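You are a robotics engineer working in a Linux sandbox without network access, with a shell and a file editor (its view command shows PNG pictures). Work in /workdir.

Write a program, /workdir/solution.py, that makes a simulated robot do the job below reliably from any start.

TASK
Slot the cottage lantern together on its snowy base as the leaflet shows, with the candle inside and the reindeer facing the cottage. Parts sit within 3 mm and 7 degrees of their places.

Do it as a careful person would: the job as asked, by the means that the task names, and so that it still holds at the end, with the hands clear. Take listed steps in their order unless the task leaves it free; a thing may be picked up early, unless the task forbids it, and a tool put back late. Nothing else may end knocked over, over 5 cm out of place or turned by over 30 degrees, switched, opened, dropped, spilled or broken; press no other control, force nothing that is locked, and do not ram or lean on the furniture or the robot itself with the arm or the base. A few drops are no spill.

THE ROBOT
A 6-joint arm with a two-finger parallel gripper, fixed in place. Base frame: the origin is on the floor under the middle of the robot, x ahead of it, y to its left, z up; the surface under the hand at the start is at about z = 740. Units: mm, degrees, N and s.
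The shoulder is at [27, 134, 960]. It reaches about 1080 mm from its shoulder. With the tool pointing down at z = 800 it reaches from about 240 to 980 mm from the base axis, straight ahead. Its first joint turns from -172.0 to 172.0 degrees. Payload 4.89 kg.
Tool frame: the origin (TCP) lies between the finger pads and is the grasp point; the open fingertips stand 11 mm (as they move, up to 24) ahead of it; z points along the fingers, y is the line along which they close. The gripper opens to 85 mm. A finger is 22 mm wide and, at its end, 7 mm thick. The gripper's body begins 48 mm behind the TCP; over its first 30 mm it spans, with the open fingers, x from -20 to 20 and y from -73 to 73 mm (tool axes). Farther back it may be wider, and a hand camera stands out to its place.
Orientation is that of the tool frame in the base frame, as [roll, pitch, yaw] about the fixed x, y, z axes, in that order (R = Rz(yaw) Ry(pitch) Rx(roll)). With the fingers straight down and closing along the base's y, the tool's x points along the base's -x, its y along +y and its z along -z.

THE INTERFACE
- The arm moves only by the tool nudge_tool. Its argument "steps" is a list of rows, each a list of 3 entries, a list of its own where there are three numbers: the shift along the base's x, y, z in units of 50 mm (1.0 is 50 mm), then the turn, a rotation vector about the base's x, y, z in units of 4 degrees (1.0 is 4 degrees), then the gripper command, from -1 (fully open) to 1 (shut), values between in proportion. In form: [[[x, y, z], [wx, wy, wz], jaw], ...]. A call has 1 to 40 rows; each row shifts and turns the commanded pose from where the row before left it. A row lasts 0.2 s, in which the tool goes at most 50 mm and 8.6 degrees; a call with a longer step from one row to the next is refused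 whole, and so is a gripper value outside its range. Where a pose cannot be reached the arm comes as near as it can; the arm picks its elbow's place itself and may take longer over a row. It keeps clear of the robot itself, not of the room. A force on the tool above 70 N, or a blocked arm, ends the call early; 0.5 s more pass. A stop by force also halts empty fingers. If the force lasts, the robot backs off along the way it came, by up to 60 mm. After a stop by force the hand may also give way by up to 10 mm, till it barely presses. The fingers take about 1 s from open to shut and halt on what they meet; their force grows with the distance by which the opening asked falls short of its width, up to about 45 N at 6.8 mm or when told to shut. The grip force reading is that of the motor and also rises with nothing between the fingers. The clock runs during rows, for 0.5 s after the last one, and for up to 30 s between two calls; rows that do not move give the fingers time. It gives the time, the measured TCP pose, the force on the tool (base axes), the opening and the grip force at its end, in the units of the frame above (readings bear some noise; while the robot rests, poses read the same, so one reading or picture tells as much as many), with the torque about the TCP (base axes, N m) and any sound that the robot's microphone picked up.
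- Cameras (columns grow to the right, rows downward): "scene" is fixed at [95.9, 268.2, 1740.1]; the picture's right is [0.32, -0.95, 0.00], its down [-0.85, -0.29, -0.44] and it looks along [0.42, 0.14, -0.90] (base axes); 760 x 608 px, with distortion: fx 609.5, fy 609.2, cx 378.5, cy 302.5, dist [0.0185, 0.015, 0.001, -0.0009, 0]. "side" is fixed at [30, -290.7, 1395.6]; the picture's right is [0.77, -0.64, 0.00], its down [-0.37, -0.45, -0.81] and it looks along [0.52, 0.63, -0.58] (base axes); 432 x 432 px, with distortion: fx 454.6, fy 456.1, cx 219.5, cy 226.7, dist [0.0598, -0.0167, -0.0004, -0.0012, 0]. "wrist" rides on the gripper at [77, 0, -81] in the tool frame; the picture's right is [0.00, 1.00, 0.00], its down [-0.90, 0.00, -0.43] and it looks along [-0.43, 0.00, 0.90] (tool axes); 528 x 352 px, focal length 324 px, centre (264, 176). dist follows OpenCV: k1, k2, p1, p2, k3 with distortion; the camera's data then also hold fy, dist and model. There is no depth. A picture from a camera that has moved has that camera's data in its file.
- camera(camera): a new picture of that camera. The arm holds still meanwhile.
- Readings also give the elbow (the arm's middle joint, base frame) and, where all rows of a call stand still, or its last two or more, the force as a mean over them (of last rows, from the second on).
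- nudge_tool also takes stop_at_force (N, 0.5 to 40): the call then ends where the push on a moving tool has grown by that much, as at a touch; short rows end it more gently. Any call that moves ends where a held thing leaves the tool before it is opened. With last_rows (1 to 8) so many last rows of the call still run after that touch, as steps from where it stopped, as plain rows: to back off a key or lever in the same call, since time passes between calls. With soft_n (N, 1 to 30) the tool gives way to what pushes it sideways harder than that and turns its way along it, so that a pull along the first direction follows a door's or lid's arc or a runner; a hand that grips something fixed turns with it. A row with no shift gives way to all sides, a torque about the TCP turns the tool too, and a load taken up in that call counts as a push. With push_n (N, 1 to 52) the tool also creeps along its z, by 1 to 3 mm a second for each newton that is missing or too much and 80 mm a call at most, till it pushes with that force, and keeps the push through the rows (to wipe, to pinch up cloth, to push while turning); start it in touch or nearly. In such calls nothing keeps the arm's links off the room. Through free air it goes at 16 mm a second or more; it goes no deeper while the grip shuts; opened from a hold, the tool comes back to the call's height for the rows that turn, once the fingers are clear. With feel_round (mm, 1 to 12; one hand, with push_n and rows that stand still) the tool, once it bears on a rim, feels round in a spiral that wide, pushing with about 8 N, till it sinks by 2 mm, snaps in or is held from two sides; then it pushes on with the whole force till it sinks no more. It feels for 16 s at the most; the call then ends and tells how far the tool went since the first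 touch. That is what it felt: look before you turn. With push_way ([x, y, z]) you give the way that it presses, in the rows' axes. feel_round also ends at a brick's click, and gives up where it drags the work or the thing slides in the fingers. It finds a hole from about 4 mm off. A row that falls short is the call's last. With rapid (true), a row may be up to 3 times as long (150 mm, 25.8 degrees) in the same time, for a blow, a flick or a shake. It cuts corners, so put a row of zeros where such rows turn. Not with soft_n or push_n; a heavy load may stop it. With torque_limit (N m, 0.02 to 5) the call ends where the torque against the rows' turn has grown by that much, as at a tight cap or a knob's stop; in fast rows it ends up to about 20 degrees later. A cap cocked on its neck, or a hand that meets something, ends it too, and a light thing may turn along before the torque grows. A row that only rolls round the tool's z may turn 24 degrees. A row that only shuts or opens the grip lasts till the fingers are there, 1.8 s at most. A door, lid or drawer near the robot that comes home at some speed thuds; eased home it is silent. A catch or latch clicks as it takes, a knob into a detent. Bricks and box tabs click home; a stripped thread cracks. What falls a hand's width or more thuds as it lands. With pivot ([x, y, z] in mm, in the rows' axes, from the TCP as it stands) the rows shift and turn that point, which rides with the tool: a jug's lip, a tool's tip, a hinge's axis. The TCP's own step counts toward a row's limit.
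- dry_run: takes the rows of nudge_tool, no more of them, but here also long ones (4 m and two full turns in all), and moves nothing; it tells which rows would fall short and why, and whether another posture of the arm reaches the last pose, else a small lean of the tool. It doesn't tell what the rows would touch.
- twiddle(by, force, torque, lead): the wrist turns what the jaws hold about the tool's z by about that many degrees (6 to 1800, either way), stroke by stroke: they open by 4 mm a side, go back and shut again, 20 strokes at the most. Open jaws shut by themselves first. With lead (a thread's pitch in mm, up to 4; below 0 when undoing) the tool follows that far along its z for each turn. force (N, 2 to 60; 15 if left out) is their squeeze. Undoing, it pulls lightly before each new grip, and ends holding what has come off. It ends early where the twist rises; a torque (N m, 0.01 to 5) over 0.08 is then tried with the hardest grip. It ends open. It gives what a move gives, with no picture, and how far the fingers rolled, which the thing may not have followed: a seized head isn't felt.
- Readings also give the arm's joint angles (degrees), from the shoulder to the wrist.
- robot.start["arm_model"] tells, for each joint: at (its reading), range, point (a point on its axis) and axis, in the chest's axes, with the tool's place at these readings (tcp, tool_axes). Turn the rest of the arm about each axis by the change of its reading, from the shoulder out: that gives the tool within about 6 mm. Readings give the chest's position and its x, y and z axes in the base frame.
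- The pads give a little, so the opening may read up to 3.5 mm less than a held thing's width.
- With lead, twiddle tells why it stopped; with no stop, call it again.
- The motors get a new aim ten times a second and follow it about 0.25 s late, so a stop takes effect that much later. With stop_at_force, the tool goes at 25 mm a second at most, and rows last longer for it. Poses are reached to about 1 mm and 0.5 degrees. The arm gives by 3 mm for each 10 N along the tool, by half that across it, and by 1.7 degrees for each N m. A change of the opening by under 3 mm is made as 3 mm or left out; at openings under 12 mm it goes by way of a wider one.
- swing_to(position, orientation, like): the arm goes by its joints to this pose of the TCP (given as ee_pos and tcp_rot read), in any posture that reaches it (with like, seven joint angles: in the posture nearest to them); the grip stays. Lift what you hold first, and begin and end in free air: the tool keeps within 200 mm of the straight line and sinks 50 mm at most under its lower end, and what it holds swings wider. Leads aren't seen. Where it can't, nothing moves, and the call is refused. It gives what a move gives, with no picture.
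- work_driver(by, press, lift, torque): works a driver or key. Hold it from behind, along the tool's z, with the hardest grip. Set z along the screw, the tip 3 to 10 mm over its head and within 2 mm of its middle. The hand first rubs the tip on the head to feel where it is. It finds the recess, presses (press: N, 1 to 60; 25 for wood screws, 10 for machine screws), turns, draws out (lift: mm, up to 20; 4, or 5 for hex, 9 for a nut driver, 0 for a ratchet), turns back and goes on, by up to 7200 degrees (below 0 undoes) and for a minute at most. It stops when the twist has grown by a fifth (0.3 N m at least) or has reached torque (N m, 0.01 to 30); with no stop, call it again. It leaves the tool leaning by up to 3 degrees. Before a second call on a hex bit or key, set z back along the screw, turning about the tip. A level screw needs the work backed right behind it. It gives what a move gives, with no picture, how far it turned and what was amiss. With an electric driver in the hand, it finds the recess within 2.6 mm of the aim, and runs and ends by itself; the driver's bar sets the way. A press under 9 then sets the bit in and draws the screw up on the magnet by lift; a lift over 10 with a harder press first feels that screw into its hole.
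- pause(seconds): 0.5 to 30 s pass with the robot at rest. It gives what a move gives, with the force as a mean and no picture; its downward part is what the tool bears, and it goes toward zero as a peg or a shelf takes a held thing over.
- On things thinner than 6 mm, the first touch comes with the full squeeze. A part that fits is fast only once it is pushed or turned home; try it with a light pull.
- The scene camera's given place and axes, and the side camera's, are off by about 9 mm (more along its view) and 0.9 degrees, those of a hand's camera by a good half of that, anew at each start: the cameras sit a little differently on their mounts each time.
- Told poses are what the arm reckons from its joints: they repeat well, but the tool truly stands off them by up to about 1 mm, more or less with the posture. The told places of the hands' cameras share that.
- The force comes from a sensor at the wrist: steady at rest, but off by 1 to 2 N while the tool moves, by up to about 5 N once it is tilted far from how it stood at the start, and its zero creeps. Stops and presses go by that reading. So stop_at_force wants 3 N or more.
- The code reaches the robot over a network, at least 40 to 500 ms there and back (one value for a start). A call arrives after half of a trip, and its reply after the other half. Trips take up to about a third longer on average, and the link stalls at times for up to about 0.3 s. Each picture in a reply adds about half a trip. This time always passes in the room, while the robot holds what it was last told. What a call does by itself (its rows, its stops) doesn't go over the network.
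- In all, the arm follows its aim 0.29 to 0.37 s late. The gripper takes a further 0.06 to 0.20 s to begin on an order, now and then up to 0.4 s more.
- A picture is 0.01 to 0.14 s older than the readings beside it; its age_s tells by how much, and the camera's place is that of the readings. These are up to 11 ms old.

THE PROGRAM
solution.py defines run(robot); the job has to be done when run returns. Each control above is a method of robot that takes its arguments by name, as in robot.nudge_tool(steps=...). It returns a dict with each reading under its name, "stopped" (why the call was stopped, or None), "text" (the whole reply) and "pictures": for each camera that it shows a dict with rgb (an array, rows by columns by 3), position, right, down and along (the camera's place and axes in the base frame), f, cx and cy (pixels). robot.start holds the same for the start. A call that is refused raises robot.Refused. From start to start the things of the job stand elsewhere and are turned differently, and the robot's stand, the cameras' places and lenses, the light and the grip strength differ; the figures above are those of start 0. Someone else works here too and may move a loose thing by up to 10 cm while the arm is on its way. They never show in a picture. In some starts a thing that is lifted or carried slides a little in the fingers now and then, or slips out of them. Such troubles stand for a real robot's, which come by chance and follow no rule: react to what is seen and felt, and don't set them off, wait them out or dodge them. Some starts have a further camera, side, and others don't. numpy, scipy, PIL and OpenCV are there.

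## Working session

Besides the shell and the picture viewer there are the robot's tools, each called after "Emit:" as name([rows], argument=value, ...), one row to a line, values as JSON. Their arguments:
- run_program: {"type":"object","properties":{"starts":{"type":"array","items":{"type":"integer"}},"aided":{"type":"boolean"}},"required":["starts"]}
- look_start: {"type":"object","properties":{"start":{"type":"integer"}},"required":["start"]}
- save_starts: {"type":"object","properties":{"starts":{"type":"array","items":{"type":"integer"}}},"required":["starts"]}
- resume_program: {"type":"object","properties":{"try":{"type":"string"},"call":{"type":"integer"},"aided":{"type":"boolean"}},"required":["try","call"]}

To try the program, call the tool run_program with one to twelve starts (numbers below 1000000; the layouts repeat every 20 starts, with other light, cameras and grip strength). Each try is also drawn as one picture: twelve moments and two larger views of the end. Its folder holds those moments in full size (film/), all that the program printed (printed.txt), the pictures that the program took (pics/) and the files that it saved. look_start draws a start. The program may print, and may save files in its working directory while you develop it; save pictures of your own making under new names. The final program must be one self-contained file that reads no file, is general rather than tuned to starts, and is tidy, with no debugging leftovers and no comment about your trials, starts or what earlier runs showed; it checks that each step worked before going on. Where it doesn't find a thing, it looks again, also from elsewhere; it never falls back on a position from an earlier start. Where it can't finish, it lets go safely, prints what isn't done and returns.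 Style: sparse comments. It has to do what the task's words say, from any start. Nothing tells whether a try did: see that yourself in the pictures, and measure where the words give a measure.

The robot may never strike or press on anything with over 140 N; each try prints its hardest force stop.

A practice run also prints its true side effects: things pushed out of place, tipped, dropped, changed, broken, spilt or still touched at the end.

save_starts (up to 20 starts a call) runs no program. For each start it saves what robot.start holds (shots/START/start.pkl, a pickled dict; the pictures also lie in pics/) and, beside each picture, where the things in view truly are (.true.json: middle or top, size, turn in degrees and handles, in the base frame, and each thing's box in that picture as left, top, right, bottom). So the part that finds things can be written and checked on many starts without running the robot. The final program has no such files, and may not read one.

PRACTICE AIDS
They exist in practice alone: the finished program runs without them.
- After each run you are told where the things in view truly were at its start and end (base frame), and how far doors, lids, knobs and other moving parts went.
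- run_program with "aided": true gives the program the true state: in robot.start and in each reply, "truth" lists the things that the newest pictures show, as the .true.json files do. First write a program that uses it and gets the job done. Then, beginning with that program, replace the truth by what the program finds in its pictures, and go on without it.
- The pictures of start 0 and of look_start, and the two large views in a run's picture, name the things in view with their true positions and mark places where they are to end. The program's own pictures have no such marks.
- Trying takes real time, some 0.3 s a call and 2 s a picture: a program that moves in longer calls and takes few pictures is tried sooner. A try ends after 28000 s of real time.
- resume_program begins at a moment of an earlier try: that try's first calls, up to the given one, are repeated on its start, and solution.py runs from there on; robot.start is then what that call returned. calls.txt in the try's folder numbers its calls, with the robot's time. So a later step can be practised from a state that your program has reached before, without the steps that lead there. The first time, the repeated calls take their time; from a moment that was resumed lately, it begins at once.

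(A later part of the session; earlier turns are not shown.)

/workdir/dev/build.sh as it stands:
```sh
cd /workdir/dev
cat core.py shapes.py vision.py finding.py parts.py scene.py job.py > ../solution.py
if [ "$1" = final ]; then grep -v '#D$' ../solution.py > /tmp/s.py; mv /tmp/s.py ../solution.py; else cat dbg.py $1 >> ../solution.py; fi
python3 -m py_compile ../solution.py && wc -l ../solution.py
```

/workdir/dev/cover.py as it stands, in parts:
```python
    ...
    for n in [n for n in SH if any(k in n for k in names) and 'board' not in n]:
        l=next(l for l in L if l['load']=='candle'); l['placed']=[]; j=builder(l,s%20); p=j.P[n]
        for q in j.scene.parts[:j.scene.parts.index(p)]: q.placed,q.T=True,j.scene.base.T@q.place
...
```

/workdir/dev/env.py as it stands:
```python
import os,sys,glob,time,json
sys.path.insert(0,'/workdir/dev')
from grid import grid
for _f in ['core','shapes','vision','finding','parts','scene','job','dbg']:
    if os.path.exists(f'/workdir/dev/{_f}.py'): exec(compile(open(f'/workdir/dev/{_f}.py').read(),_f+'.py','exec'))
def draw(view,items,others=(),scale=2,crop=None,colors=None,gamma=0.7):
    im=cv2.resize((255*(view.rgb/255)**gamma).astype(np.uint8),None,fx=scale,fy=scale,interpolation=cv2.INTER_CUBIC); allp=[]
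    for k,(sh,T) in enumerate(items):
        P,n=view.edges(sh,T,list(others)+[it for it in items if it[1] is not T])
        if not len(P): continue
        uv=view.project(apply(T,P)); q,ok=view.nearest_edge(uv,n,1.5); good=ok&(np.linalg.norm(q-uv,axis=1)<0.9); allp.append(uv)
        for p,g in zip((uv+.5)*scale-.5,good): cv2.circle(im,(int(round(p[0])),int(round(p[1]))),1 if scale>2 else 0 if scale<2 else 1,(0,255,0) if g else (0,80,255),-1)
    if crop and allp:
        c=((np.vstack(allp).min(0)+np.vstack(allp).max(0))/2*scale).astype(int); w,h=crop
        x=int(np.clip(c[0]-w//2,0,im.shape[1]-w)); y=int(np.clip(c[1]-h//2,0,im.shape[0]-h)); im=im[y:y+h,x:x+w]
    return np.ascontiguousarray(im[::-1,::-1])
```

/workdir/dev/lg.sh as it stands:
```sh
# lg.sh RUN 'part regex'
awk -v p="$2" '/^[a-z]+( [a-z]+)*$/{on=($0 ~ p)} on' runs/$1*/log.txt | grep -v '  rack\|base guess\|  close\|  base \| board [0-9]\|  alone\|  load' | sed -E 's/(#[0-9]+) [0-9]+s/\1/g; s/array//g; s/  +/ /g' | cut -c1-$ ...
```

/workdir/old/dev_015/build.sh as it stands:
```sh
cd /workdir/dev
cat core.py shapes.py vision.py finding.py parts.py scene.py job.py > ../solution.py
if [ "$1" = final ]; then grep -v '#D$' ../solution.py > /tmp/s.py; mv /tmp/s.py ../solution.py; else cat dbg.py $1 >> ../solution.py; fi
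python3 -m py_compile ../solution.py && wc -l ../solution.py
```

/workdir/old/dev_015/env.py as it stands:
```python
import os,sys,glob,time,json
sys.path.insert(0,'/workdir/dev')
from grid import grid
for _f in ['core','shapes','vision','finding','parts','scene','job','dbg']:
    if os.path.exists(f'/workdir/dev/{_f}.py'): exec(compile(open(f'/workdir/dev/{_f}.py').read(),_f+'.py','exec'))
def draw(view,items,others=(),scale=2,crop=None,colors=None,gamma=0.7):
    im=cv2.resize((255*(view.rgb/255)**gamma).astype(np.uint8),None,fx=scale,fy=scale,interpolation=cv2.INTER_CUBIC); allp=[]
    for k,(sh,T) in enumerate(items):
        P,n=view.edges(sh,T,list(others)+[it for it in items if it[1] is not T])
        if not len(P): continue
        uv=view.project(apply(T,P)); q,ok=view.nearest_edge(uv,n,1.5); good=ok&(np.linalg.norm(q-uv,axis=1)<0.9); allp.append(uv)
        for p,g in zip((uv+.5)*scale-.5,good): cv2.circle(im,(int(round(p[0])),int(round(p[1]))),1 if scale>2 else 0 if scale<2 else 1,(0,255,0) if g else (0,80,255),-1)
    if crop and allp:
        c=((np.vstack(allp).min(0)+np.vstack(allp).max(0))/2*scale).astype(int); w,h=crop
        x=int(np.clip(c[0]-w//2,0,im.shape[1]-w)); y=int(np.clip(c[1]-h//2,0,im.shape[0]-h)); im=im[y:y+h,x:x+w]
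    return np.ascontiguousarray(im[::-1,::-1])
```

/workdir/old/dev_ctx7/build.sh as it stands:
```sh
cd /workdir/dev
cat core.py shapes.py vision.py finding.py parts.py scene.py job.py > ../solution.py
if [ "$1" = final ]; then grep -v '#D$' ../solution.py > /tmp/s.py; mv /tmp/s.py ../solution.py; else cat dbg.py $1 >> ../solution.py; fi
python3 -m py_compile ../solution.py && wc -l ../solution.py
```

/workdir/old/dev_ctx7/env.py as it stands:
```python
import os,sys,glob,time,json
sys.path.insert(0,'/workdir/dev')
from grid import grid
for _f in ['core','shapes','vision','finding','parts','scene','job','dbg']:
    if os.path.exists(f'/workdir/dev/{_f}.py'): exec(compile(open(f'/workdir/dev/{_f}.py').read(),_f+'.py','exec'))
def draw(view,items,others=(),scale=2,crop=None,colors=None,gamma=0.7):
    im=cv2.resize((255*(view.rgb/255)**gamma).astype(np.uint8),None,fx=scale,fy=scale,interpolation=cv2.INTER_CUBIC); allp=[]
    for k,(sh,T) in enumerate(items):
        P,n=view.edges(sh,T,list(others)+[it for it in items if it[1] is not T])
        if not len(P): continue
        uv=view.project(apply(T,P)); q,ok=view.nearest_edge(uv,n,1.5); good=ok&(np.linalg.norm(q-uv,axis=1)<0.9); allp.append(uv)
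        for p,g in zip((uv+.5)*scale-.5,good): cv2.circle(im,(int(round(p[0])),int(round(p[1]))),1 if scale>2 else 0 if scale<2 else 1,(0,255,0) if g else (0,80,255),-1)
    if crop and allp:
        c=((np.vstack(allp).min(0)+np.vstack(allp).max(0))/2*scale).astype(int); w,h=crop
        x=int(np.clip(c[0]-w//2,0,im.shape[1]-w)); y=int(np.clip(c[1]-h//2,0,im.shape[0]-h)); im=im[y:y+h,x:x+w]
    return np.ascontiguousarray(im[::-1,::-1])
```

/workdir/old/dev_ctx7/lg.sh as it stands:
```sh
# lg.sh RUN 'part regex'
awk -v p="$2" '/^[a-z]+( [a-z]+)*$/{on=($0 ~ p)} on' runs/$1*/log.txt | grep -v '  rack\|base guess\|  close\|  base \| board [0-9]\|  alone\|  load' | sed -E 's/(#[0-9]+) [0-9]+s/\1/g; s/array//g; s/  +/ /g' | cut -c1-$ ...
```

```bash
cd /workdir; sed -i "s/l=next(l for l in L if l\['load'\]=='candle')/l=next(l for l in L if l['tag']=='sight')/" dev/cover.py; export OMP_NUM_THREADS=1; (timeout 570 python3 dev/cover.py gable,wall,fir,deer,fence 018_start2 018_start6 > /tmp/o1 & timeout 570 python3 dev/cover.py gable,wall,fir,deer,fence 018_start17 016_start3 > /tmp/o2; wait; cat /tmp/o1 /tmp/o2 | sed 's/ half//')
```

```text
2 door gable t66 [597. 504.  28.] r90/68>F56 10s
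2 door gable t85 [574. 568.  56.] F4 1s
2 door gable t83 [537. 406.  13.] F56 0s
2 window gable t71 [586. 574.  63.] r90/56>F56 10s
2 window gable t77 [572. 485.  23.] F68 0s
2 window gable t46 [597. 541.  56.] F4 0s
2 left wall t16 [517. 340.  66.] r90/4>s90/4>s0/4>F4 20s
2 left wall t89 [558. 377.  39.] s90/58>s0/4>F4 4s
2 left wall t83 [571. 463.  10.] s90/58>s0/4>F4 5s
2 right wall t90 [593. 437.   2.] s90/58>s0/4>F4 5s
2 right wall t75 [582. 387.  12.] p20>s90/58>s0/4>F4 19s
2 right wall t29 [581. 371.  38.] s0/4>F4 3s
2 tabbed fir t90 [620. 237.  18.] F34 1s
2 tabbed fir t90 [668. 284.  18.] F34 1s
2 tabbed fir t81 [656. 116.  16.] F34 2s
2 pointed fir t73 [638. 197.  14.] s0/34>F4 1s
2 pointed fir t90 [628. 132.  17.] s0/34>F4 3s
2 pointed fir t83 [586.  98.  24.] p40>s0/34>F4 10s
2 reindeer t89 [621. 110.  17.] s0/31>F4 2s
2 reindeer t90 [606. -28.  17.] F31 0s
2 reindeer t84 [628. 159.  11.] s0/31>F4 1s
2 left fence t90 [518. 180.   2.] r90/47>F47 8s
2 left fence t90 [572.  89.  17.] F47 0s
2 left fence t90 [540. 105.  17.] F47 1s
2 right fence t90 [553. 184.   2.] r90/40>F47 7s
2 right fence t90 [549.  78.  17.] F47 1s
2 right fence t90 [557. 120.  17.] F47 1s
6 door gable t80 [741. 342.  12.] F56 0s
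6 door gable t37 [678. 495.  58.] F4 2s
6 door gable t84 [721. 379.   9.] r90/40>F56 19s
6 window gable t63 [695. 294.  53.] r90/40>F68 8s
6 window gable t85 [661. 357.  12.] F56 1s
6 window gable t84 [693. 413.   9.] F68 1s
6 left wall t90 [699. 502.  17.] r90/58>s89/58>s0/4>F4 84s
6 left wall t89 [709. 301.  26.] r90/58>s89/58>s0/4>F4 99s
6 left wall t65 [677. 309.  29.] s89/58>s0/4>F4 3s
6 right wall t54 [602. 294.  44.] s89/58>s0/4>F4 21s
6 right wall t89 [665. 579.  17.] s89/58>s0/4>F4 5s
6 right wall t90 [676. 586.  17.] s89/58>s0/4>F4 5s
6 tabbed fir t90 [733. 122.  17.] r90/46>F34 8s
6 tabbed fir t89 [567. 166.  18.] r90/56>F34 15s
6 tabbed fir t90 [654. 105.  17.] F34 1s
6 pointed fir t89 [650.  98.  17.] r90/56>s0/34>F4 7s
6 pointed fir t90 [632. 122.  17.] s0/34>F4 2s
6 pointed fir t90 [626. 112.  17.] r90/46>s0/34>F4 10s
6 reindeer t87 [633. 142.  19.] F31 0s
6 reindeer t66 [770. -69.  15.] r90/31>s0/31>F4 11s
6 reindeer t90 [716.  -4.  17.] s0/31>F4 1s
6 left fence t39 [721. 230.  82.] r90/47>F47 8s
6 left fence t73 [652. 226. 117.] F47 0s
6 left fence t90 [637. 127.  17.] s90/40>s0/4>F47 23s
6 right fence t54 [687. 141.  15.] r90/47>F47 8s
6 right fence t90 [627.  59.  17.] F47 1s
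6 right fence t90 [615. -24.  17.] F47 1s
[(('fence', True), 12), (('gable', True), 12), (('half', True), 12), (('reindeer', True), 6), (('wall', True), 12)]
17 door gable t90 [625. 392.  18.] F68 1s
17 door gable t68 [655. 550.  43.] F56 1s
17 door gable t90 [682. 543.  17.] r90/40>F56 19s
17 window gable t86 [567. 421.  17.] F56 1s
17 window gable t79 [652. 440.  11.] r90/68>F56 5s
17 window gable t52 [633. 571.  51.] r90/40>F56 10s
17 left wall t87 [599. 533.  19.] s90/58>s0/4>F4 9s
17 left wall t47 [637. 349.  78.] s0/4>F4 1s
17 left wall t25 [639. 379.  43.] F4 0s
17 right wall t88 [571. 449.  11.] s90/58>s0/4>F4 4s
17 right wall t81 [585. 509.  18.] s90/58>s0/4>F4 13s
17 right wall t89 [590. 417.  17.] s90/58>s0/4>F4 19s
17 tabbed fir t76 [660. 200.  11.] r90/46>F34 6s
17 tabbed fir t90 [634. 209.   2.] p20>s0/46>F4 9s
17 tabbed fir t76 [530. 312.  38.] p119>p-160>F34 41s
17 pointed fir t89 [654. 145.  17.] r90/46>s0/34>F4 8s
17 pointed fir t90 [672. 149.  17.] r90/46>s0/34>F4 8s
17 pointed fir t89 [635. 143.  17.] s0/34>F4 1s
17 reindeer t89 [619. 124.  28.] r90/46>F31 10s
17 reindeer t81 [584. 301. 118.] s0/31>F4 2s
17 reindeer t88 [551. 175.  16.] s90/46>F4 3s
17 left fence t71 [609. 324. 110.] s90/40>s0/4>F47 11s
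17 left fence t90 [638. 150.  17.] F47 0s
17 left fence t64 [655. 280.  68.] F47 2s
17 right fence t90 [629.  40.  17.] F47 1s
17 right fence t89 [600.  66.  17.] F47 0s
17 right fence t90 [609. 216.   2.] r90/47>F47 15s
3 door gable t73 [660. 428.  48.] F4 1s
3 door gable t76 [703. 353.  34.] r90/40>F68 7s
3 door gable t86 [650. 283.  25.] F56 0s
3 window gable t90 [731. 527.  17.] r90/40>F56 18s
3 window gable t90 [753. 516.  17.] F56 1s
3 window gable t90 [742. 553.  17.] r90/40>F56 5s
3 left wall t89 [668. 327.  18.] s90/58>s0/4>F4 7s
3 left wall t7 [667. 258.  45.] p80>s0/4>F4 15s
3 left wall t24 [679. 297.  28.] s0/4>F4 2s
3 right wall t89 [663. 352.  18.] s89/58>s0/4>F4 5s
3 right wall t72 [687. 324.  31.] s89/58>s0/4>F4 4s
3 right wall t28 [686. 294.  39.] s90/4>s0/4>F4 4s
3 tabbed fir t90 [745. 167.  18.] F34 1s
3 tabbed fir t90 [710. 141.  18.] F34 1s
3 tabbed fir t90 [730.  14.  17.] F34 1s
3 pointed fir t90 [749. -14.  17.] s0/34>F4 2s
3 pointed fir t74 [737.  49.  16.] r90/56>s0/34>F4 24s
3 pointed fir t90 [725. -22.  17.] s0/34>F4 1s
3 reindeer t90 [ 742. -134.   17.] F31 0s
3 reindeer t90 [733. -80.  17.] s0/31>F4 1s
3 reindeer t90 [751. -73.  17.] F31 0s
3 left fence t90 [596. 171.  18.] s90/40>F4 5s
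3 left fence t90 [603. 173.  18.] s90/40>F4 5s
3 left fence t90 [677.   8.  17.] F47 1s
3 right fence t90 [665. -36.  17.] F47 1s
3 right fence t90 [668. -86.  17.] F47 1s
3 right fence t89 [653.  64.  18.] s90/40>s0/4>F47 11s
[(('fence', True), 12), (('gable', True), 12), (('half', True), 12), (('reindeer', True), 6), (('wall', True), 12)]
```

```bash
cd /workdir; bash dev/build.sh
```

```text
1733 ../solution.py
```

Emit:
run_program(starts=[47,41,58,55,56,59,40,53], aided=true)

```text
start 47: the program ran to its end; ended at 1049 s after 450 calls; force stops 0; side effects: none; picture: runs/019_start47/film.png
truly, at the start (base frame, mm): snowy base middle [625.0, 181.0, 748.0], turned 156.0 degrees; battery candle middle [860.0, -172.0, 758.0], turned 92.0 degrees; door gable middle [782.0, 491.0, 796.0], turned -82.0 degrees; window gable middle [764.0, 620.0, 796.0], turned -82.0 degrees; side wall middle [713.0, 613.0, 772.0], turned -82.0 degrees; side wall middle [730.0, 484.0, 772.0], turned -82.0 degrees; dormer roof middle [603.0, 582.0, 766.0], turned -126.0 degrees; chimney roof middle [649.0, 472.0, 772.0], turned -82.0 degrees; tabbed fir half middle [760.0, -4.0, 787.0], turned -88.0 degrees; pointed fir half middle [762.0, -92.0, 789.0], turned -88.0 degrees; reindeer middle [764.0, -177.0, 783.0], turned -88.0 degrees; picket fence middle [691.0, -44.0, 764.0], turned -88.0 degrees; picket fence middle [693.0, -144.0, 764.0], turned -88.0 degrees; garden board middle [692.0, -94.0, 747.0], turned -88.0 degrees
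truly, at the end (base frame, mm): snowy base middle [625.0, 181.0, 748.0], turned 156.0 degrees; battery candle middle [647.0, 152.0, 770.0], turned 111.0 degrees; door gable middle [661.0, 181.0, 797.0], turned 156.0 degrees; window gable middle [635.0, 122.0, 797.0], turned 156.0 degrees; side wall middle [613.0, 167.0, 785.0], turned -114.0 degrees; side wall middle [682.0, 136.0, 785.0], turned -114.0 degrees; dormer roof middle [683.0, 136.0, 832.0], turned 156.0 degrees; chimney roof middle [609.0, 168.0, 837.0], turned 156.0 degrees; tabbed fir half middle [553.0, 182.0, 788.0], turned 156.0 degrees; pointed fir half middle [553.0, 182.0, 802.0], turned 66.0 degrees; reindeer middle [587.0, 240.0, 784.0], turned 156.0 degrees; picket fence middle [712.0, 204.0, 765.0], turned -24.0 degrees; picket fence middle [644.0, 234.0, 765.0], turned 156.0 degrees; garden board middle [692.0, -94.0, 747.0], turned -88.0 degrees; cottage lantern leaflet middle [1006.0, 246.0, 873.0], turned -90.0 degrees
placed 12 clock 1046

start 41: the program ran to its end; ended at 998 s after 439 calls; force stops 0; side effects: none; picture: runs/019_start41/film.png
truly, at the start (base frame, mm): snowy base middle [539.0, 193.0, 748.0], turned -152.0 degrees; battery candle middle [764.0, -146.0, 758.0], turned -89.0 degrees; door gable middle [682.0, 435.0, 796.0], turned -90.0 degrees; window gable middle [682.0, 565.0, 796.0], turned -90.0 degrees; side wall middle [630.0, 565.0, 772.0], turned -90.0 degrees; side wall middle [630.0, 435.0, 772.0], turned -90.0 degrees; dormer roof middle [548.0, 567.0, 766.0], turned -90.0 degrees; chimney roof middle [445.0, 425.0, 766.0], turned 118.0 degrees; tabbed fir half middle [670.0, 18.0, 787.0], turned -90.0 degrees; pointed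 fir half middle [670.0, -70.0, 789.0], turned -90.0 degrees; reindeer middle [670.0, -155.0, 783.0], turned -90.0 degrees; picket fence middle [600.0, -20.0, 764.0], turned -90.0 degrees; picket fence middle [600.0, -120.0, 764.0], turned -90.0 degrees; wall board middle [600.0, 500.0, 747.0], turned -90.0 degrees
truly, at the end (base frame, mm): snowy base middle [540.0, 194.0, 748.0], turned -152.0 degrees; battery candle middle [576.0, 193.0, 770.0], turned 47.0 degrees; door gable middle [562.0, 221.0, 797.0], turned 28.0 degrees; window gable middle [592.0, 164.0, 797.0], turned -152.0 degrees; side wall middle [543.0, 175.0, 785.0], turned -62.0 degrees; side wall middle [610.0, 211.0, 785.0], turned -62.0 degrees; dormer roof middle [611.0, 210.0, 832.0], turned -152.0 degrees; chimney roof middle [539.0, 173.0, 837.0], turned -152.0 degrees; tabbed fir half middle [494.0, 138.0, 788.0], turned -152.0 degrees; pointed fir half middle [494.0, 138.0, 802.0], turned -62.0 degrees; reindeer middle [470.0, 200.0, 784.0], turned -152.0 degrees; picket fence middle [576.0, 276.0, 765.0], turned 28.0 degrees; picket fence middle [510.0, 242.0, 765.0], turned -152.0 degrees; garden board middle [600.0, -70.0, 747.0], turned -90.0 degrees; cottage lantern leaflet middle [884.0, 233.0, 873.0], turned -99.0 degrees; wall board middle [600.0, 500.0, 747.0], turned -90.0 degrees
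dormer roof: it isn't where it was
placed 12 clock 995

start 58: the program ran to its end; ended at 817 s after 424 calls; force stops 0; side effects: none; picture: runs/019_start58/film.png
truly, at the start (base frame, mm): snowy base middle [549.0, 261.0, 748.0], turned -152.0 degrees; battery candle middle [705.0, -114.0, 758.0], turned -89.0 degrees; door gable middle [624.0, 508.0, 796.0], turned -93.0 degrees; window gable middle [631.0, 638.0, 796.0], turned -93.0 degrees; side wall middle [579.0, 641.0, 772.0], turned -93.0 degrees; side wall middle [572.0, 511.0, 772.0], turned -93.0 degrees; dormer roof middle [490.0, 659.0, 766.0], turned -112.0 degrees; chimney roof middle [447.0, 517.0, 772.0], turned -34.0 degrees; tabbed fir half middle [622.0, 74.0, 787.0], turned -93.0 degrees; pointed fir half middle [618.0, -14.0, 789.0], turned -93.0 degrees; reindeer middle [614.0, -99.0, 783.0], turned -93.0 degrees; picket fence middle [550.0, 39.0, 764.0], turned -93.0 degrees; picket fence middle [546.0, -61.0, 764.0], turned -93.0 degrees; garden board middle [548.0, -11.0, 747.0], turned -93.0 degrees
truly, at the end (base frame, mm): snowy base middle [550.0, 261.0, 748.0], turned -152.0 degrees; battery candle middle [587.0, 259.0, 770.0], turned -54.0 degrees; door gable middle [572.0, 288.0, 797.0], turned 28.0 degrees; window gable middle [602.0, 231.0, 797.0], turned 27.0 degrees; side wall middle [553.0, 242.0, 785.0], turned -62.0 degrees; side wall middle [621.0, 277.0, 785.0], turned -62.0 degrees; dormer roof middle [621.0, 277.0, 832.0], turned -152.0 degrees; chimney roof middle [549.0, 240.0, 837.0], turned -152.0 degrees; tabbed fir half middle [503.0, 204.0, 788.0], turned 27.0 degrees; pointed fir half middle [503.0, 204.0, 802.0], turned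 118.0 degrees; reindeer middle [480.0, 267.0, 784.0], turned -152.0 degrees; picket fence middle [586.0, 342.0, 765.0], turned 27.0 degrees; picket fence middle [520.0, 308.0, 765.0], turned -152.0 degrees; garden board middle [548.0, -11.0, 747.0], turned -93.0 degrees; cottage lantern leaflet middle [868.0, 260.0, 873.0], turned -71.0 degrees; wall board middle [546.0, 577.0, 747.0], turned -93.0 degrees
placed 12 clock 815

start 55: the program ran to its end; ended at 1604 s after 1115 calls; force stops 0; side effects: none; picture: runs/019_start55/film.png
truly, at the start (base frame, mm): snowy base middle [519.0, 257.0, 748.0], turned -18.0 degrees; battery candle middle [683.0, -123.0, 766.0], turned 51.0 degrees; door gable middle [616.0, 451.0, 796.0], turned -88.0 degrees; window gable middle [610.0, 581.0, 796.0], turned -88.0 degrees; side wall middle [558.0, 578.0, 772.0], turned -88.0 degrees; side wall middle [564.0, 449.0, 772.0], turned -88.0 degrees; dormer roof middle [476.0, 576.0, 766.0], turned -88.0 degrees; chimney roof middle [496.0, 475.0, 772.0], turned -81.0 degrees; tabbed fir half middle [619.0, -10.0, 787.0], turned -92.0 degrees; pointed fir half middle [616.0, -98.0, 789.0], turned -92.0 degrees; reindeer middle [613.0, -183.0, 783.0], turned -92.0 degrees; picket fence middle [548.0, -45.0, 764.0], turned -92.0 degrees; picket fence middle [545.0, -145.0, 764.0], turned -92.0 degrees; wall board middle [531.0, 512.0, 747.0], turned -88.0 degrees
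truly, at the end (base frame, mm): snowy base middle [522.0, 255.0, 748.0], turned -17.0 degrees; battery candle middle [497.0, 282.0, 770.0], turned 47.0 degrees; door gable middle [487.0, 251.0, 797.0], turned -18.0 degrees; window gable middle [506.0, 312.0, 797.0], turned -18.0 degrees; side wall middle [533.0, 271.0, 785.0], turned 73.0 degrees; side wall middle [461.0, 293.0, 785.0], turned 72.0 degrees; dormer roof middle [762.0, -97.0, 751.0], turned -179.0 degrees; chimney roof middle [495.0, 475.0, 772.0], turned -81.0 degrees; tabbed fir half middle [619.0, -10.0, 787.0], turned -92.0 degrees; pointed fir half middle [616.0, -98.0, 789.0], turned -92.0 degrees; reindeer middle [613.0, -183.0, 783.0], turned -92.0 degrees; picket fence middle [548.0, -45.0, 764.0], turned -92.0 degrees; picket fence middle [545.0, -145.0, 764.0], turned -92.0 degrees; garden board middle [546.0, -95.0, 747.0], turned -92.0 degrees; cottage lantern leaflet middle [875.0, 190.0, 873.0], turned -100.0 degrees
dormer roof: it didn't go in
dormer roof: it didn't go in
dormer roof: it didn't go in
dormer roof: it didn't go in
dormer roof: it didn't go in
dormer roof: it didn't go in
dormer roof: it didn't go in
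dormer roof: it didn't go in
Stopped: the dormer roof isn't in its place. Not in place: dormer roof, chimney roof, tabbed fir half, pointed fir half, reindeer, left fence, right fence.
placed 5 clock 1580

start 56: the program ran to its end; ended at 2292 s after 1065 calls; force stops 0; side effects: none; picture: runs/019_start56/film.png
truly, at the start (base frame, mm): snowy base middle [565.0, 216.0, 748.0], turned 67.0 degrees; battery candle middle [515.0, -179.0, 781.0], turned -67.0 degrees; door gable middle [677.0, 439.0, 796.0], turned -89.0 degrees; window gable middle [674.0, 569.0, 796.0], turned -89.0 degrees; side wall middle [622.0, 568.0, 772.0], turned -89.0 degrees; side wall middle [625.0, 438.0, 772.0], turned -89.0 degrees; dormer roof middle [491.0, 561.0, 766.0], turned -176.0 degrees; chimney roof middle [488.0, 446.0, 772.0], turned -5.0 degrees; tabbed fir half middle [671.0, 14.0, 787.0], turned -91.0 degrees; pointed fir half middle [670.0, -74.0, 789.0], turned -91.0 degrees; reindeer middle [668.0, -159.0, 783.0], turned -91.0 degrees; picket fence middle [600.0, -23.0, 764.0], turned -91.0 degrees; picket fence middle [599.0, -123.0, 764.0], turned -91.0 degrees; wall board middle [594.0, 502.0, 747.0], turned -89.0 degrees
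truly, at the end (base frame, mm): snowy base middle [565.0, 215.0, 748.0], turned 67.0 degrees; battery candle middle [535.0, 192.0, 770.0], turned -24.0 degrees; door gable middle [565.0, 180.0, 797.0], turned 67.0 degrees; window gable middle [506.0, 205.0, 797.0], turned 67.0 degrees; side wall middle [551.0, 227.0, 785.0], turned 157.0 degrees; side wall middle [521.0, 157.0, 785.0], turned 157.0 degrees; dormer roof middle [521.0, 157.0, 832.0], turned 67.0 degrees; chimney roof middle [552.0, 232.0, 837.0], turned 67.0 degrees; tabbed fir half middle [565.0, 288.0, 788.0], turned 67.0 degrees; pointed fir half middle [565.0, 288.0, 802.0], turned -23.0 degrees; reindeer middle [622.0, 255.0, 784.0], turned 67.0 degrees; picket fence middle [589.0, 129.0, 765.0], turned -113.0 degrees; picket fence middle [618.0, 197.0, 765.0], turned 67.0 degrees; wall board middle [594.0, 502.0, 747.0], turned -89.0 degrees
dormer roof: it isn't where it was
right wall: neither a grip nor a push reaches it
right wall: it wasn't found
right wall: it wasn't found
right wall: it wasn't found
right wall: it wasn't found
right wall: it wasn't found
right wall: it wasn't found
right wall: it wasn't found
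Stopped: the right wall isn't in its place. Not in place: right wall.
placed 11 clock 2274

start 59: the program ran to its end; ended at 774 s after 439 calls; force stops 0; side effects: none; picture: runs/019_start59/film.png
truly, at the start (base frame, mm): snowy base middle [567.0, 298.0, 748.0], turned -2.0 degrees; battery candle middle [407.0, -39.0, 766.0], turned -146.0 degrees; door gable middle [627.0, 505.0, 796.0], turned -87.0 degrees; window gable middle [620.0, 635.0, 796.0], turned -87.0 degrees; side wall middle [568.0, 632.0, 772.0], turned -87.0 degrees; side wall middle [575.0, 503.0, 772.0], turned -87.0 degrees; dormer roof middle [499.0, 622.0, 766.0], turned 170.0 degrees; chimney roof middle [395.0, 494.0, 766.0], turned 93.0 degrees; tabbed fir half middle [651.0, 72.0, 787.0], turned -95.0 degrees; pointed fir half middle [643.0, -15.0, 789.0], turned -95.0 degrees; reindeer middle [635.0, -100.0, 783.0], turned -95.0 degrees; picket fence middle [577.0, 41.0, 764.0], turned -95.0 degrees; picket fence middle [569.0, -59.0, 764.0], turned -95.0 degrees; garden board middle [573.0, -9.0, 747.0], turned -95.0 degrees; cottage lantern leaflet middle [877.0, 221.0, 873.0], turned -87.0 degrees; wall board middle [541.0, 566.0, 747.0], turned -87.0 degrees
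truly, at the end (base frame, mm): snowy base middle [568.0, 299.0, 748.0], turned -3.0 degrees; battery candle middle [536.0, 319.0, 770.0], turned -166.0 degrees; door gable middle [535.0, 286.0, 797.0], turned -2.0 degrees; window gable middle [538.0, 350.0, 797.0], turned -3.0 degrees; side wall middle [574.0, 317.0, 785.0], turned 87.0 degrees; side wall middle [498.0, 320.0, 786.0], turned 87.0 degrees; dormer roof middle [498.0, 320.0, 832.0], turned -3.0 degrees; chimney roof middle [579.0, 316.0, 837.0], turned -3.0 degrees; tabbed fir half middle [635.0, 324.0, 788.0], turned -3.0 degrees; pointed fir half middle [636.0, 324.0, 802.0], turned -93.0 degrees; reindeer middle [625.0, 258.0, 784.0], turned -3.0 degrees; picket fence middle [495.0, 246.0, 765.0], turned 177.0 degrees; picket fence middle [569.0, 242.0, 765.0], turned 177.0 degrees; cottage lantern leaflet middle [877.0, 221.0, 873.0], turned -87.0 degrees; garden board middle [571.0, -9.0, 747.0], turned -95.0 degrees; wall board middle [542.0, 566.0, 747.0], turned -87.0 degrees
placed 12 clock 772

start 40: the program ran to its end; ended at 1170 s after 626 calls; force stops 0; side effects: none; picture: runs/019_start40/film.png
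truly, at the start (base frame, mm): snowy base middle [521.0, 375.0, 748.0], turned -8.0 degrees; battery candle middle [424.0, -18.0, 781.0], turned -146.0 degrees; door gable middle [565.0, 549.0, 796.0], turned -97.0 degrees; window gable middle [580.0, 678.0, 796.0], turned -97.0 degrees; side wall middle [529.0, 684.0, 772.0], turned -97.0 degrees; side wall middle [513.0, 555.0, 772.0], turned -97.0 degrees; dormer roof middle [424.0, 715.0, 766.0], turned -86.0 degrees; chimney roof middle [400.0, 578.0, 772.0], turned 158.0 degrees; tabbed fir half middle [594.0, 120.0, 787.0], turned -96.0 degrees; pointed fir half middle [585.0, 33.0, 789.0], turned -96.0 degrees; reindeer middle [576.0, -52.0, 783.0], turned -96.0 degrees; picket fence middle [520.0, 90.0, 764.0], turned -96.0 degrees; picket fence middle [510.0, -10.0, 764.0], turned -96.0 degrees; wall board middle [491.0, 623.0, 747.0], turned -97.0 degrees
truly, at the end (base frame, mm): snowy base middle [524.0, 375.0, 748.0], turned -7.0 degrees; battery candle middle [495.0, 397.0, 770.0], turned 8.0 degrees; door gable middle [490.0, 365.0, 797.0], turned -7.0 degrees; window gable middle [498.0, 429.0, 797.0], turned -7.0 degrees; side wall middle [532.0, 393.0, 785.0], turned 83.0 degrees; side wall middle [457.0, 402.0, 785.0], turned 83.0 degrees; dormer roof middle [456.0, 402.0, 832.0], turned -7.0 degrees; chimney roof middle [537.0, 392.0, 837.0], turned -7.0 degrees; tabbed fir half middle [594.0, 394.0, 788.0], turned -7.0 degrees; pointed fir half middle [595.0, 394.0, 802.0], turned -97.0 degrees; reindeer middle [578.0, 330.0, 784.0], turned -7.0 degrees; picket fence middle [448.0, 328.0, 765.0], turned 173.0 degrees; picket fence middle [520.0, 319.0, 765.0], turned 173.0 degrees;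 cottage lantern leaflet middle [791.0, 323.0, 873.0], turned -85.0 degrees; garden board middle [515.0, 40.0, 747.0], turned -96.0 degrees; wall board middle [492.0, 623.0, 747.0], turned -97.0 degrees
left fence: the base isn't where it was
placed 12 clock 1168

start 53: the program ran to its end; ended at 943 s after 503 calls; force stops 0; side effects: none; picture: runs/019_start53/film.png
truly, at the start (base frame, mm): snowy base middle [576.0, 131.0, 748.0], turned -171.0 degrees; battery candle middle [743.0, -212.0, 766.0], turned -116.0 degrees; door gable middle [682.0, 385.0, 796.0], turned -90.0 degrees; window gable middle [682.0, 515.0, 796.0], turned -90.0 degrees; side wall middle [630.0, 515.0, 772.0], turned -90.0 degrees; side wall middle [630.0, 385.0, 772.0], turned -90.0 degrees; dormer roof middle [515.0, 548.0, 766.0], turned 154.0 degrees; chimney roof middle [537.0, 410.0, 772.0], turned 119.0 degrees; tabbed fir half middle [666.0, -24.0, 787.0], turned -91.0 degrees; pointed fir half middle [664.0, -112.0, 789.0], turned -91.0 degrees; reindeer middle [662.0, -197.0, 783.0], turned -91.0 degrees; picket fence middle [595.0, -61.0, 764.0], turned -91.0 degrees; picket fence middle [593.0, -161.0, 764.0], turned -91.0 degrees; wall board middle [600.0, 450.0, 747.0], turned -90.0 degrees; cottage lantern leaflet middle [879.0, 208.0, 873.0], turned -74.0 degrees; garden board middle [594.0, -111.0, 747.0], turned -91.0 degrees
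truly, at the end (base frame, mm): snowy base middle [576.0, 132.0, 748.0], turned -171.0 degrees; battery candle middle [611.0, 120.0, 770.0], turned -70.0 degrees; door gable middle [606.0, 151.0, 797.0], turned 9.0 degrees; window gable middle [616.0, 87.0, 797.0], turned 9.0 degrees; side wall middle [573.0, 113.0, 785.0], turned -81.0 degrees; side wall middle [649.0, 125.0, 785.0], turned -81.0 degrees; dormer roof middle [649.0, 125.0, 832.0], turned -171.0 degrees; chimney roof middle [569.0, 113.0, 837.0], turned -171.0 degrees; tabbed fir half middle [515.0, 94.0, 788.0], turned 9.0 degrees; pointed fir half middle [515.0, 94.0, 802.0], turned -80.0 degrees; reindeer middle [512.0, 161.0, 784.0], turned -171.0 degrees; picket fence middle [637.0, 198.0, 765.0], turned 9.0 degrees; picket fence middle [564.0, 187.0, 765.0], turned -171.0 degrees; garden board middle [594.0, -111.0, 747.0], turned -91.0 degrees; cottage lantern leaflet middle [879.0, 208.0, 873.0], turned -74.0 degrees; wall board middle [600.0, 450.0, 747.0], turned -90.0 degrees
chimney roof: it didn't go in
placed 12 clock 940
```

```bash
cd /workdir; bash dev/lg.sh 019_start55 'dormer roof' 150 | head -50
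```

```text
dormer roof
#47 sight 0.95 339 [-0.5 0.6 0.8 0.3 0.1 0. ]
 near [ 0.4 -0.4 -0.7 -0.2 -0.1 -0.1] tilt 30 grip 24 False [-5.1 0. 28.5]
 grip 23.9 force [ 1.5 0.3 -0.5] err [-0.4 -0.2 0.6 0.3 0.2 -0.1]
 out [ 0. 0. 16.]
 tabs [[-0.17, 35.53, 0.32], [0.17, -32.44, 0.62]]
 miss 0.45 557 [-0.21, 0.85, 0.04] 0
 miss 0.48 553 [0.5, -0.17, 0.02] 0
 seat 0 [-1.3 -1.1 7.7 -0.1 0.1 -0.1] F [ 0.2 -0.7 -0.1] True
 tabs [[-0.19, 35.41, 0.3], [-0.38, -32.34, 0.17]]
 miss 0.5 563 [0.05, 0.98, 0.27] 0
 miss 0.48 562 [-0.06, 0.04, -0.04] 0
 seat 0.4 [-0.7 -1.2 7.8 0.1 0.3 -0.1] F [ 0.3 -0.6 1.4] True
 tabs [[0.01, 35.39, 0.49], [-0.26, -32.39, 0.24]]
 miss 0.47 554 [1.0, 1.32, 0.28] 0
 miss 0.5 567 [-0.07, -0.37, -0.67] 0
 miss 0.48 553 [0.08, -0.1, -0.81] 0.6704095629677521
 seat -0.4 [-1.7 -1. 7.3 0.3 0.1 -0.3] F [-0.2 -0.5 1.4] True
 tabs [[0.15, 35.37, 0.61], [-0.23, -32.35, 0.24]]
 miss 0.46 564 [-0.34, 0.63, 0.27] 0
 miss 0.51 561 [-0.4, 0.28, 0.36] -1.1345177756321436
 miss 0.48 558 [-0.49, -0.31, 0.16] 0.0
 miss 0.48 560 [-0.46, -0.07, 0.07] 0.5555263086001417
 seat 0 [-1.9 -1. 7.4 0. 0.1 -0.1] F [-1. -0.2 0.9] True
 tabs [[0.03, 35.58, 0.55], [-0.46, -32.22, 0.02]]
 miss 0.48 556 [-0.18, 0.76, 0.18] 0
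 miss 0.45 550 [-0.34, -0.27, 0.06] 0
 miss 0.45 558 [-0.22, -0.03, -0.06] 0.48911672214093693
 seat 0.8 [-1.5 0. 7.3 0.4 0.5 -0.2] F [-0.8 -0.4 3.4] True
 tabs [[0.06, 35.54, 0.6], [-0.09, -32.44, 0.31]]
 miss 0.47 584 [-0.08, 0.16, 0.05] 0
 seat -0.8 [-1. -1. 7.4 -0.6 0.1 -0.4] F [ 0.2 -0.7 0.6] True
TROUBLE dormer roof it didn't go in
 rest 60 False (([762. , -96. , 744.9, 0. , 0. , 30. ]), 37)
 down [ 0.4 -0. -1.1 0. -0.1 -0.1] [1.6 0. 0.1] True
#81 sight 0.78 358 [ 0.6 -0.7 -0.6 -0.4 -0.2 -0.1]
 near [-0.5 0.2 0.2 0.3 -0. 0.2] tilt 30 grip 24 False [-5.1 0. 28.5]
 grip 23.9 force [1.4 0.2 0.3] err [-0.4 1.2 0.5 0.1 -0.1 0. ]
 out [-0. 0. 16.]
 tabs [[0.18, 35.32, 0.73], [0.06, -32.43, 0.43]]
 miss 0.48 558 [-0.33, 0.6, -0.25] 0
 miss 0.49 569 [-0.18, 0.22, -0.32] -1.0650109654327644
 miss 0.5 560 [-0.33, -0.45, -0.53] 0.0
 miss 0.49 561 [0.04, 0.51, -0.19] 0.8036640905029521
 miss 0.48 565 [-0.12, 0.29, -0.19] -0.1013254854520782
 miss 0.49 562 [-0.1, -1.04, -0.54] -0.6151736391314974
 miss 0.52 558 [-0.13, 0.11, -0.23] 1.2350090926497637
 seat 0 [-1.6 -0.8 7.9 0.6 0.3 0.1] F [-1.3 -0.5 3.7] True
 tabs [[-0.08, 35.33, 0.53], [-0.25, -32.5, 0.21]]
 miss 0.5 559 [-0.1, 0.95, 0.64] 0
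```

```bash
cd /workdir; grep -A14 'final candle' runs/019_start56/log.txt | cut -c1-170; grep -h 'final' runs/019_*/log.txt | sed 's/.*final//' | awk '{print}' | sort | awk '{k=$1" "$2; print}' | grep -v ' 0\.[6-9]\| 1\.0 ' 
```

```text
  final candle 1.0 4 [ 0.2  0.6 -0. ]
  final door gable 0.47 315 [ 0.8 -0.5  0.5]
  final window gable 0.62 505 [ 2.7 -0.5  0.6]
  final left wall 0.49 186 [-0.8  0.3  0.1]
  final right wall 0.55 204 [ 0.5 -2.4  0.3]
  final dormer roof 0.9 841 [-1.5 -0.1 -1.1]
  final chimney roof 0.84 869 [2.  0.  1.6]
  final tabbed fir half 0.52 388 [ 1.8  1.4 -0.1]
  final pointed fir half 0.57 537 [ 0.6 -1.7  0.8]
  final reindeer 0.77 526 [ 2.3 -0.   0.2]
  final left fence 0.68 271 [ 1.  -0.2  0. ]
  final right fence 0.83 280 [2.6 0.  0.1]
#97 874s   base 0.89 143 [ 2.5 -0.4  0.1  0.  -0.   0. ]
  sight 0.72 349 [ 2.3 -1.3  0.1 -1.4  0.1  0.2]
#98 879s   base 0.9 156 [-0.1  0.1  0.2  0.  -0.   0. ]
 door gable 0.52 414 [0.6 1.  1.1]
 door gable 0.53 421 [-0.6 -0.7  0.4]
 left wall 0.49 186 [-0.8  0.3  0.1]
 right wall 0.52 190 [-0.4  0.3 -0.2]
 right wall 0.55 204 [ 0.5 -2.4  0.3]
 tabbed fir half 0.52 388 [ 1.8  1.4 -0.1]
```

```bash
cd /workdir; grep -v '  rack\|base guess' runs/019_start55/log.txt | sed -n '8,75p' | cut -c1-150; python3 dev/show.py 019_start55 "[49,50]" fit
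```

```text
#19 160s #20 164s #21 167s   spot [ 684.  -120.   747.9] candle 0.87/351
  found candle [ 682.9 -123.5  739.9    0.1   -0.1  -73.8] 0 ('err', array([-0.1, -0.5, -0.1]), 0)

candle
#22 186s   sight 0.89 122 [-0.2  0.2 -0.1  0.2  0.2  0. ]
#23 189s   alone 0.94
  near [ 0.1 -0.  -0.1 -0.1 -0.   0. ] tilt 0 grip 36 False [ 0.   0.  39.1]
  grip 35.6 force [ 0.2 -1.1  0.8] err [-0.4 -0.4  0.4 -0.1 -0.1  0.2]
  out [-0.  -0.1 16. ]
#24 202s   load 0.76 0.77 124 [-0.2 -0.2  0.4  0.3 -0.1  0. ]
  base 1.0 297 [ 0.1 -0.1  0.   0.  -0.  -0. ]
#25 206s   load 0.79 0.79 123 [ 0.2 -0.  -0.2 -0.  -0.2  0. ]
  base 1.0 228 [ 0.   0.1 -0.1  0.  -0.   0. ]
  seat (0, 0) [-0.1 -0.7 22.1 -0.2 -0.2 -0.1] -> [ 0.3 -0.1 -0.2 -0.1 -0.3 -0.1] F [-1.5 -2.  10.5] False
#26 220s   base 0.99 368 [-0. -0. -0. -0.  0. -0.]
  sight 0.92 88 [ 0.1 -0.5  0.  -0.  -0.   0. ]

door gable
#27 224s   sight 0.85 558 [-0.1 -0.1  0.2 -0.2 -0.1  0.1]
#28 231s   alone 0.9
  near [ 0.1 -0.1  0.1 -0.1 -0.1 -0.2] tilt 0 grip 4 False [ 0.   0.  60.4]
  grip 3.6 force [ 0.5 -0.8  0.6] err [ 0.5  0.1  1.2  0.  -0.1 -0.1]
  out [ 0.1  0.  16. ]
#29 244s   base 0.97 313 [-0.2  0.3  0.2  0.  -0.  -0. ]
#30 249s   base 0.92 273 [ 0.2 -0.3 -0.2 -0.  -0.   0. ]
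  seat (0, 0) [ 0.9  0.4 20.6  0.2 -0.3  0.1] -> [ 0.8  0.4  3.2  0.1 -0.3  0.1] F [ 0.1 -0.5  1.7] True
#31 262s   base 0.97 295 [ 0.1  0.   0.   0.   0.  -0. ]
  sight 0.88 528 [ 0.2 -0.3  0.4  2.9  0.2  0.1]

window gable
#32 265s   sight 0.9 546 [ 0.1 -0.   0.2 -0.3 -0.1 -0. ]
#33 272s   alone 0.9
  near [ 0.2 -0.2  0.2  0.1 -0.  -0.1] tilt 0 grip 4 False [ 0.   0.  60.4]
  grip 4.0 force [ 0.  -1.   1.1] err [ 0.4  0.3  1.1 -0.1 -0.1 -0.4]
  out [ 0.1  0.  16. ]
#34 285s   base 0.95 284 [-0.1 -0.1  0.  -0.  -0.  -0. ]
#35 290s   base 0.86 155 [-0.1  0.2  0.  -0.  -0.  -0. ]
  seat (0, 0) [ 0.1 -0.6 20.8  0.1 -0.2  0.3] -> [ 0.3  0.2  0.4  0.1 -0.2  0.4] F [ 0.2 -0.8  2.3] True
#36 303s   base 0.9 241 [-0.2  0.  -0.1 -0.   0.   0. ]
  sight 0.84 547 [-0.7 -0.5  0.2 -0.6  0.1 -0. ]

left wall
#37 306s   sight 0.9 377 [-0.1  0.5  0.1 -0.1 -0.1  0. ]
#38 312s   alone 0.97
  near [ 0.5 -0.8  0.6 -0.2 -0.2 -0.1] tilt 0 grip 4 False [ 0.   0.  54.4]
  grip 4.0 force [ 0.3 -1.4  0.8] err [ 0.4  0.1 -0.9 -0.1 -0.3 -0.1]
  out [ 0.1  0.  16. ]
#39 326s   base 0.92 250 [ 0.1  0.1  0.  -0.   0.  -0. ]
#40 330s   base 0.93 207 [ 0.  -0.1  0.1 -0.  -0.   0. ]
  seat (0, 0) [ 0.2  0.1 69.4 -0.3  0.1  0.1] -> [ 0.3 -0.2  0.6 -0.2 -0.2  0.1] F [-0.9 -0.6  7.8] False
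#41 349s   base 0.98 262 [-0.1 -0.7  0.4 -0.  -0.   0.3]
  sight 0.81 376 [-1.8 -0.   0.6  0.1 -0.1  0.4]

right wall
#42 354s   sight 0.9 366 [-0.6  0.2  0.2  0.   0.2  0.2]
#43 360s   alone 0.95
  near [ 0.3 -0.5  0.2 -0.3 -0.2 -0.2] tilt 0 grip 4 False [ 0.   0.  54.4]
  grip 4.0 force [ 0.2 -0.4  1.2] err [ 0.9  0.7 -0.3  0.4 -0.2 -0.3]
  out [ 0.1  0.  16. ]
#44 373s   base 0.94 233 [ 0.1  0.1 -0.3  0.   0.  -0.1]
#45 377s   base 0.93 208 [-0.2 -0.2 -0.2 -0.   0.   0.1]
  seat (0, 0) [-0.1  0.3 69.4  0.1  0.   0.1] -> [ 0.  -0.5  3.2  0.1  0.   0.1] F [-0.3 -0.4  0.6] True
#46 396s   base 0.98 241 [ 0.1 -0.   0.1 -0.   0.  -0. ]
  sight 0.76 395 [-0.8 -0.4  0.3 -0.9  0.1  0. ]

dormer roof
#47 401s   sight 0.95 339 [-0.5  0.6  0.8  0.3  0.1  0. ]
#48 406s   alone 0.94
```

View /workdir/v/a.jpg

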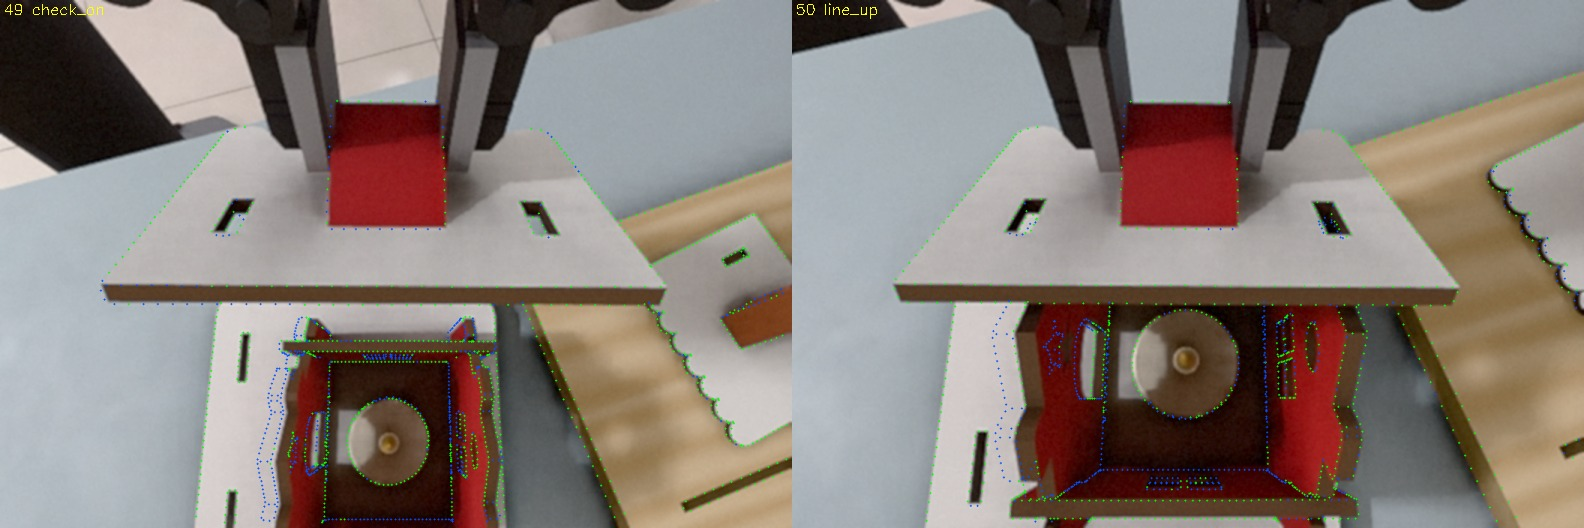

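```bash
cd /workdir; grep -B8 -A22 'final candle' runs/019_start56/log.txt | grep -v final | cut -c1-170; python3 dev/show.py 019_start56 "[94,95,96,97,99,100]" fit
```

```text
#91 822s   load 0.83 0.83 313 [-0.4 -0.1  0.5  0.4  0.5 -0. ]
  base 0.97 172 [ 0.   0.   0.   0.  -0.   0.1]
#92 828s   load 0.82 0.82 320 [-0.1  0.   0.1  0.   0.1  0. ]
  base 0.79 91 [ 0.2  0.1 -0.  -0.   0.  -0.1]
  seat (0, 0) [-0.3 -0.4 20.8  0.3  0.2 -0. ] -> [ 0.1 -0.1 -0.8  0.2  0.  -0.1] F [-1.1 -0.3  0.7] True
#93 847s   base 0.92 193 [-0.8  0.1  0.  -0.  -0.   0. ]
  sight 0.96 241 [ 0.3  0.1 -0.1 -0.   0.  -0.1]
#94 857s #95 862s #96 866s   base 0.78 180 [-2.  -0.   0.2 -0.  -0.   0. ]
#97 874s   base 0.89 143 [ 2.5 -0.4  0.1  0.  -0.   0. ]
  sight 0.72 349 [ 2.3 -1.3  0.1 -1.4  0.1  0.2]
#98 879s   base 0.9 156 [-0.1  0.1  0.2  0.  -0.   0. ]
  sight 0.63 75 [-4.3  3.6  0.  -0.4 -0.2  5.1]
TROUBLE right wall neither a grip nor a push reaches it
#99 908s   base 0.91 152 [-2.4  0.3  0.3 -0.  -0.  -0. ]
  sight 0.84 68 [ 6.8 -6.5  0.1  0.4 -0.   5.8]
  nudge [-0.9  0.3  0. ] 40 [-46.8  17.4   0.1] False
#100 950s   base 0.71 130 [-0.1 -0.1  0.1  0.  -0.   0. ]
  sight 0.31 267 [-8.8  4.2 -0.   0.1  0.1  9.4]
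#101 956s   base 0.9 135 [ 2.8 -0.1 -0.2  0.  -0.  -0. ]
```

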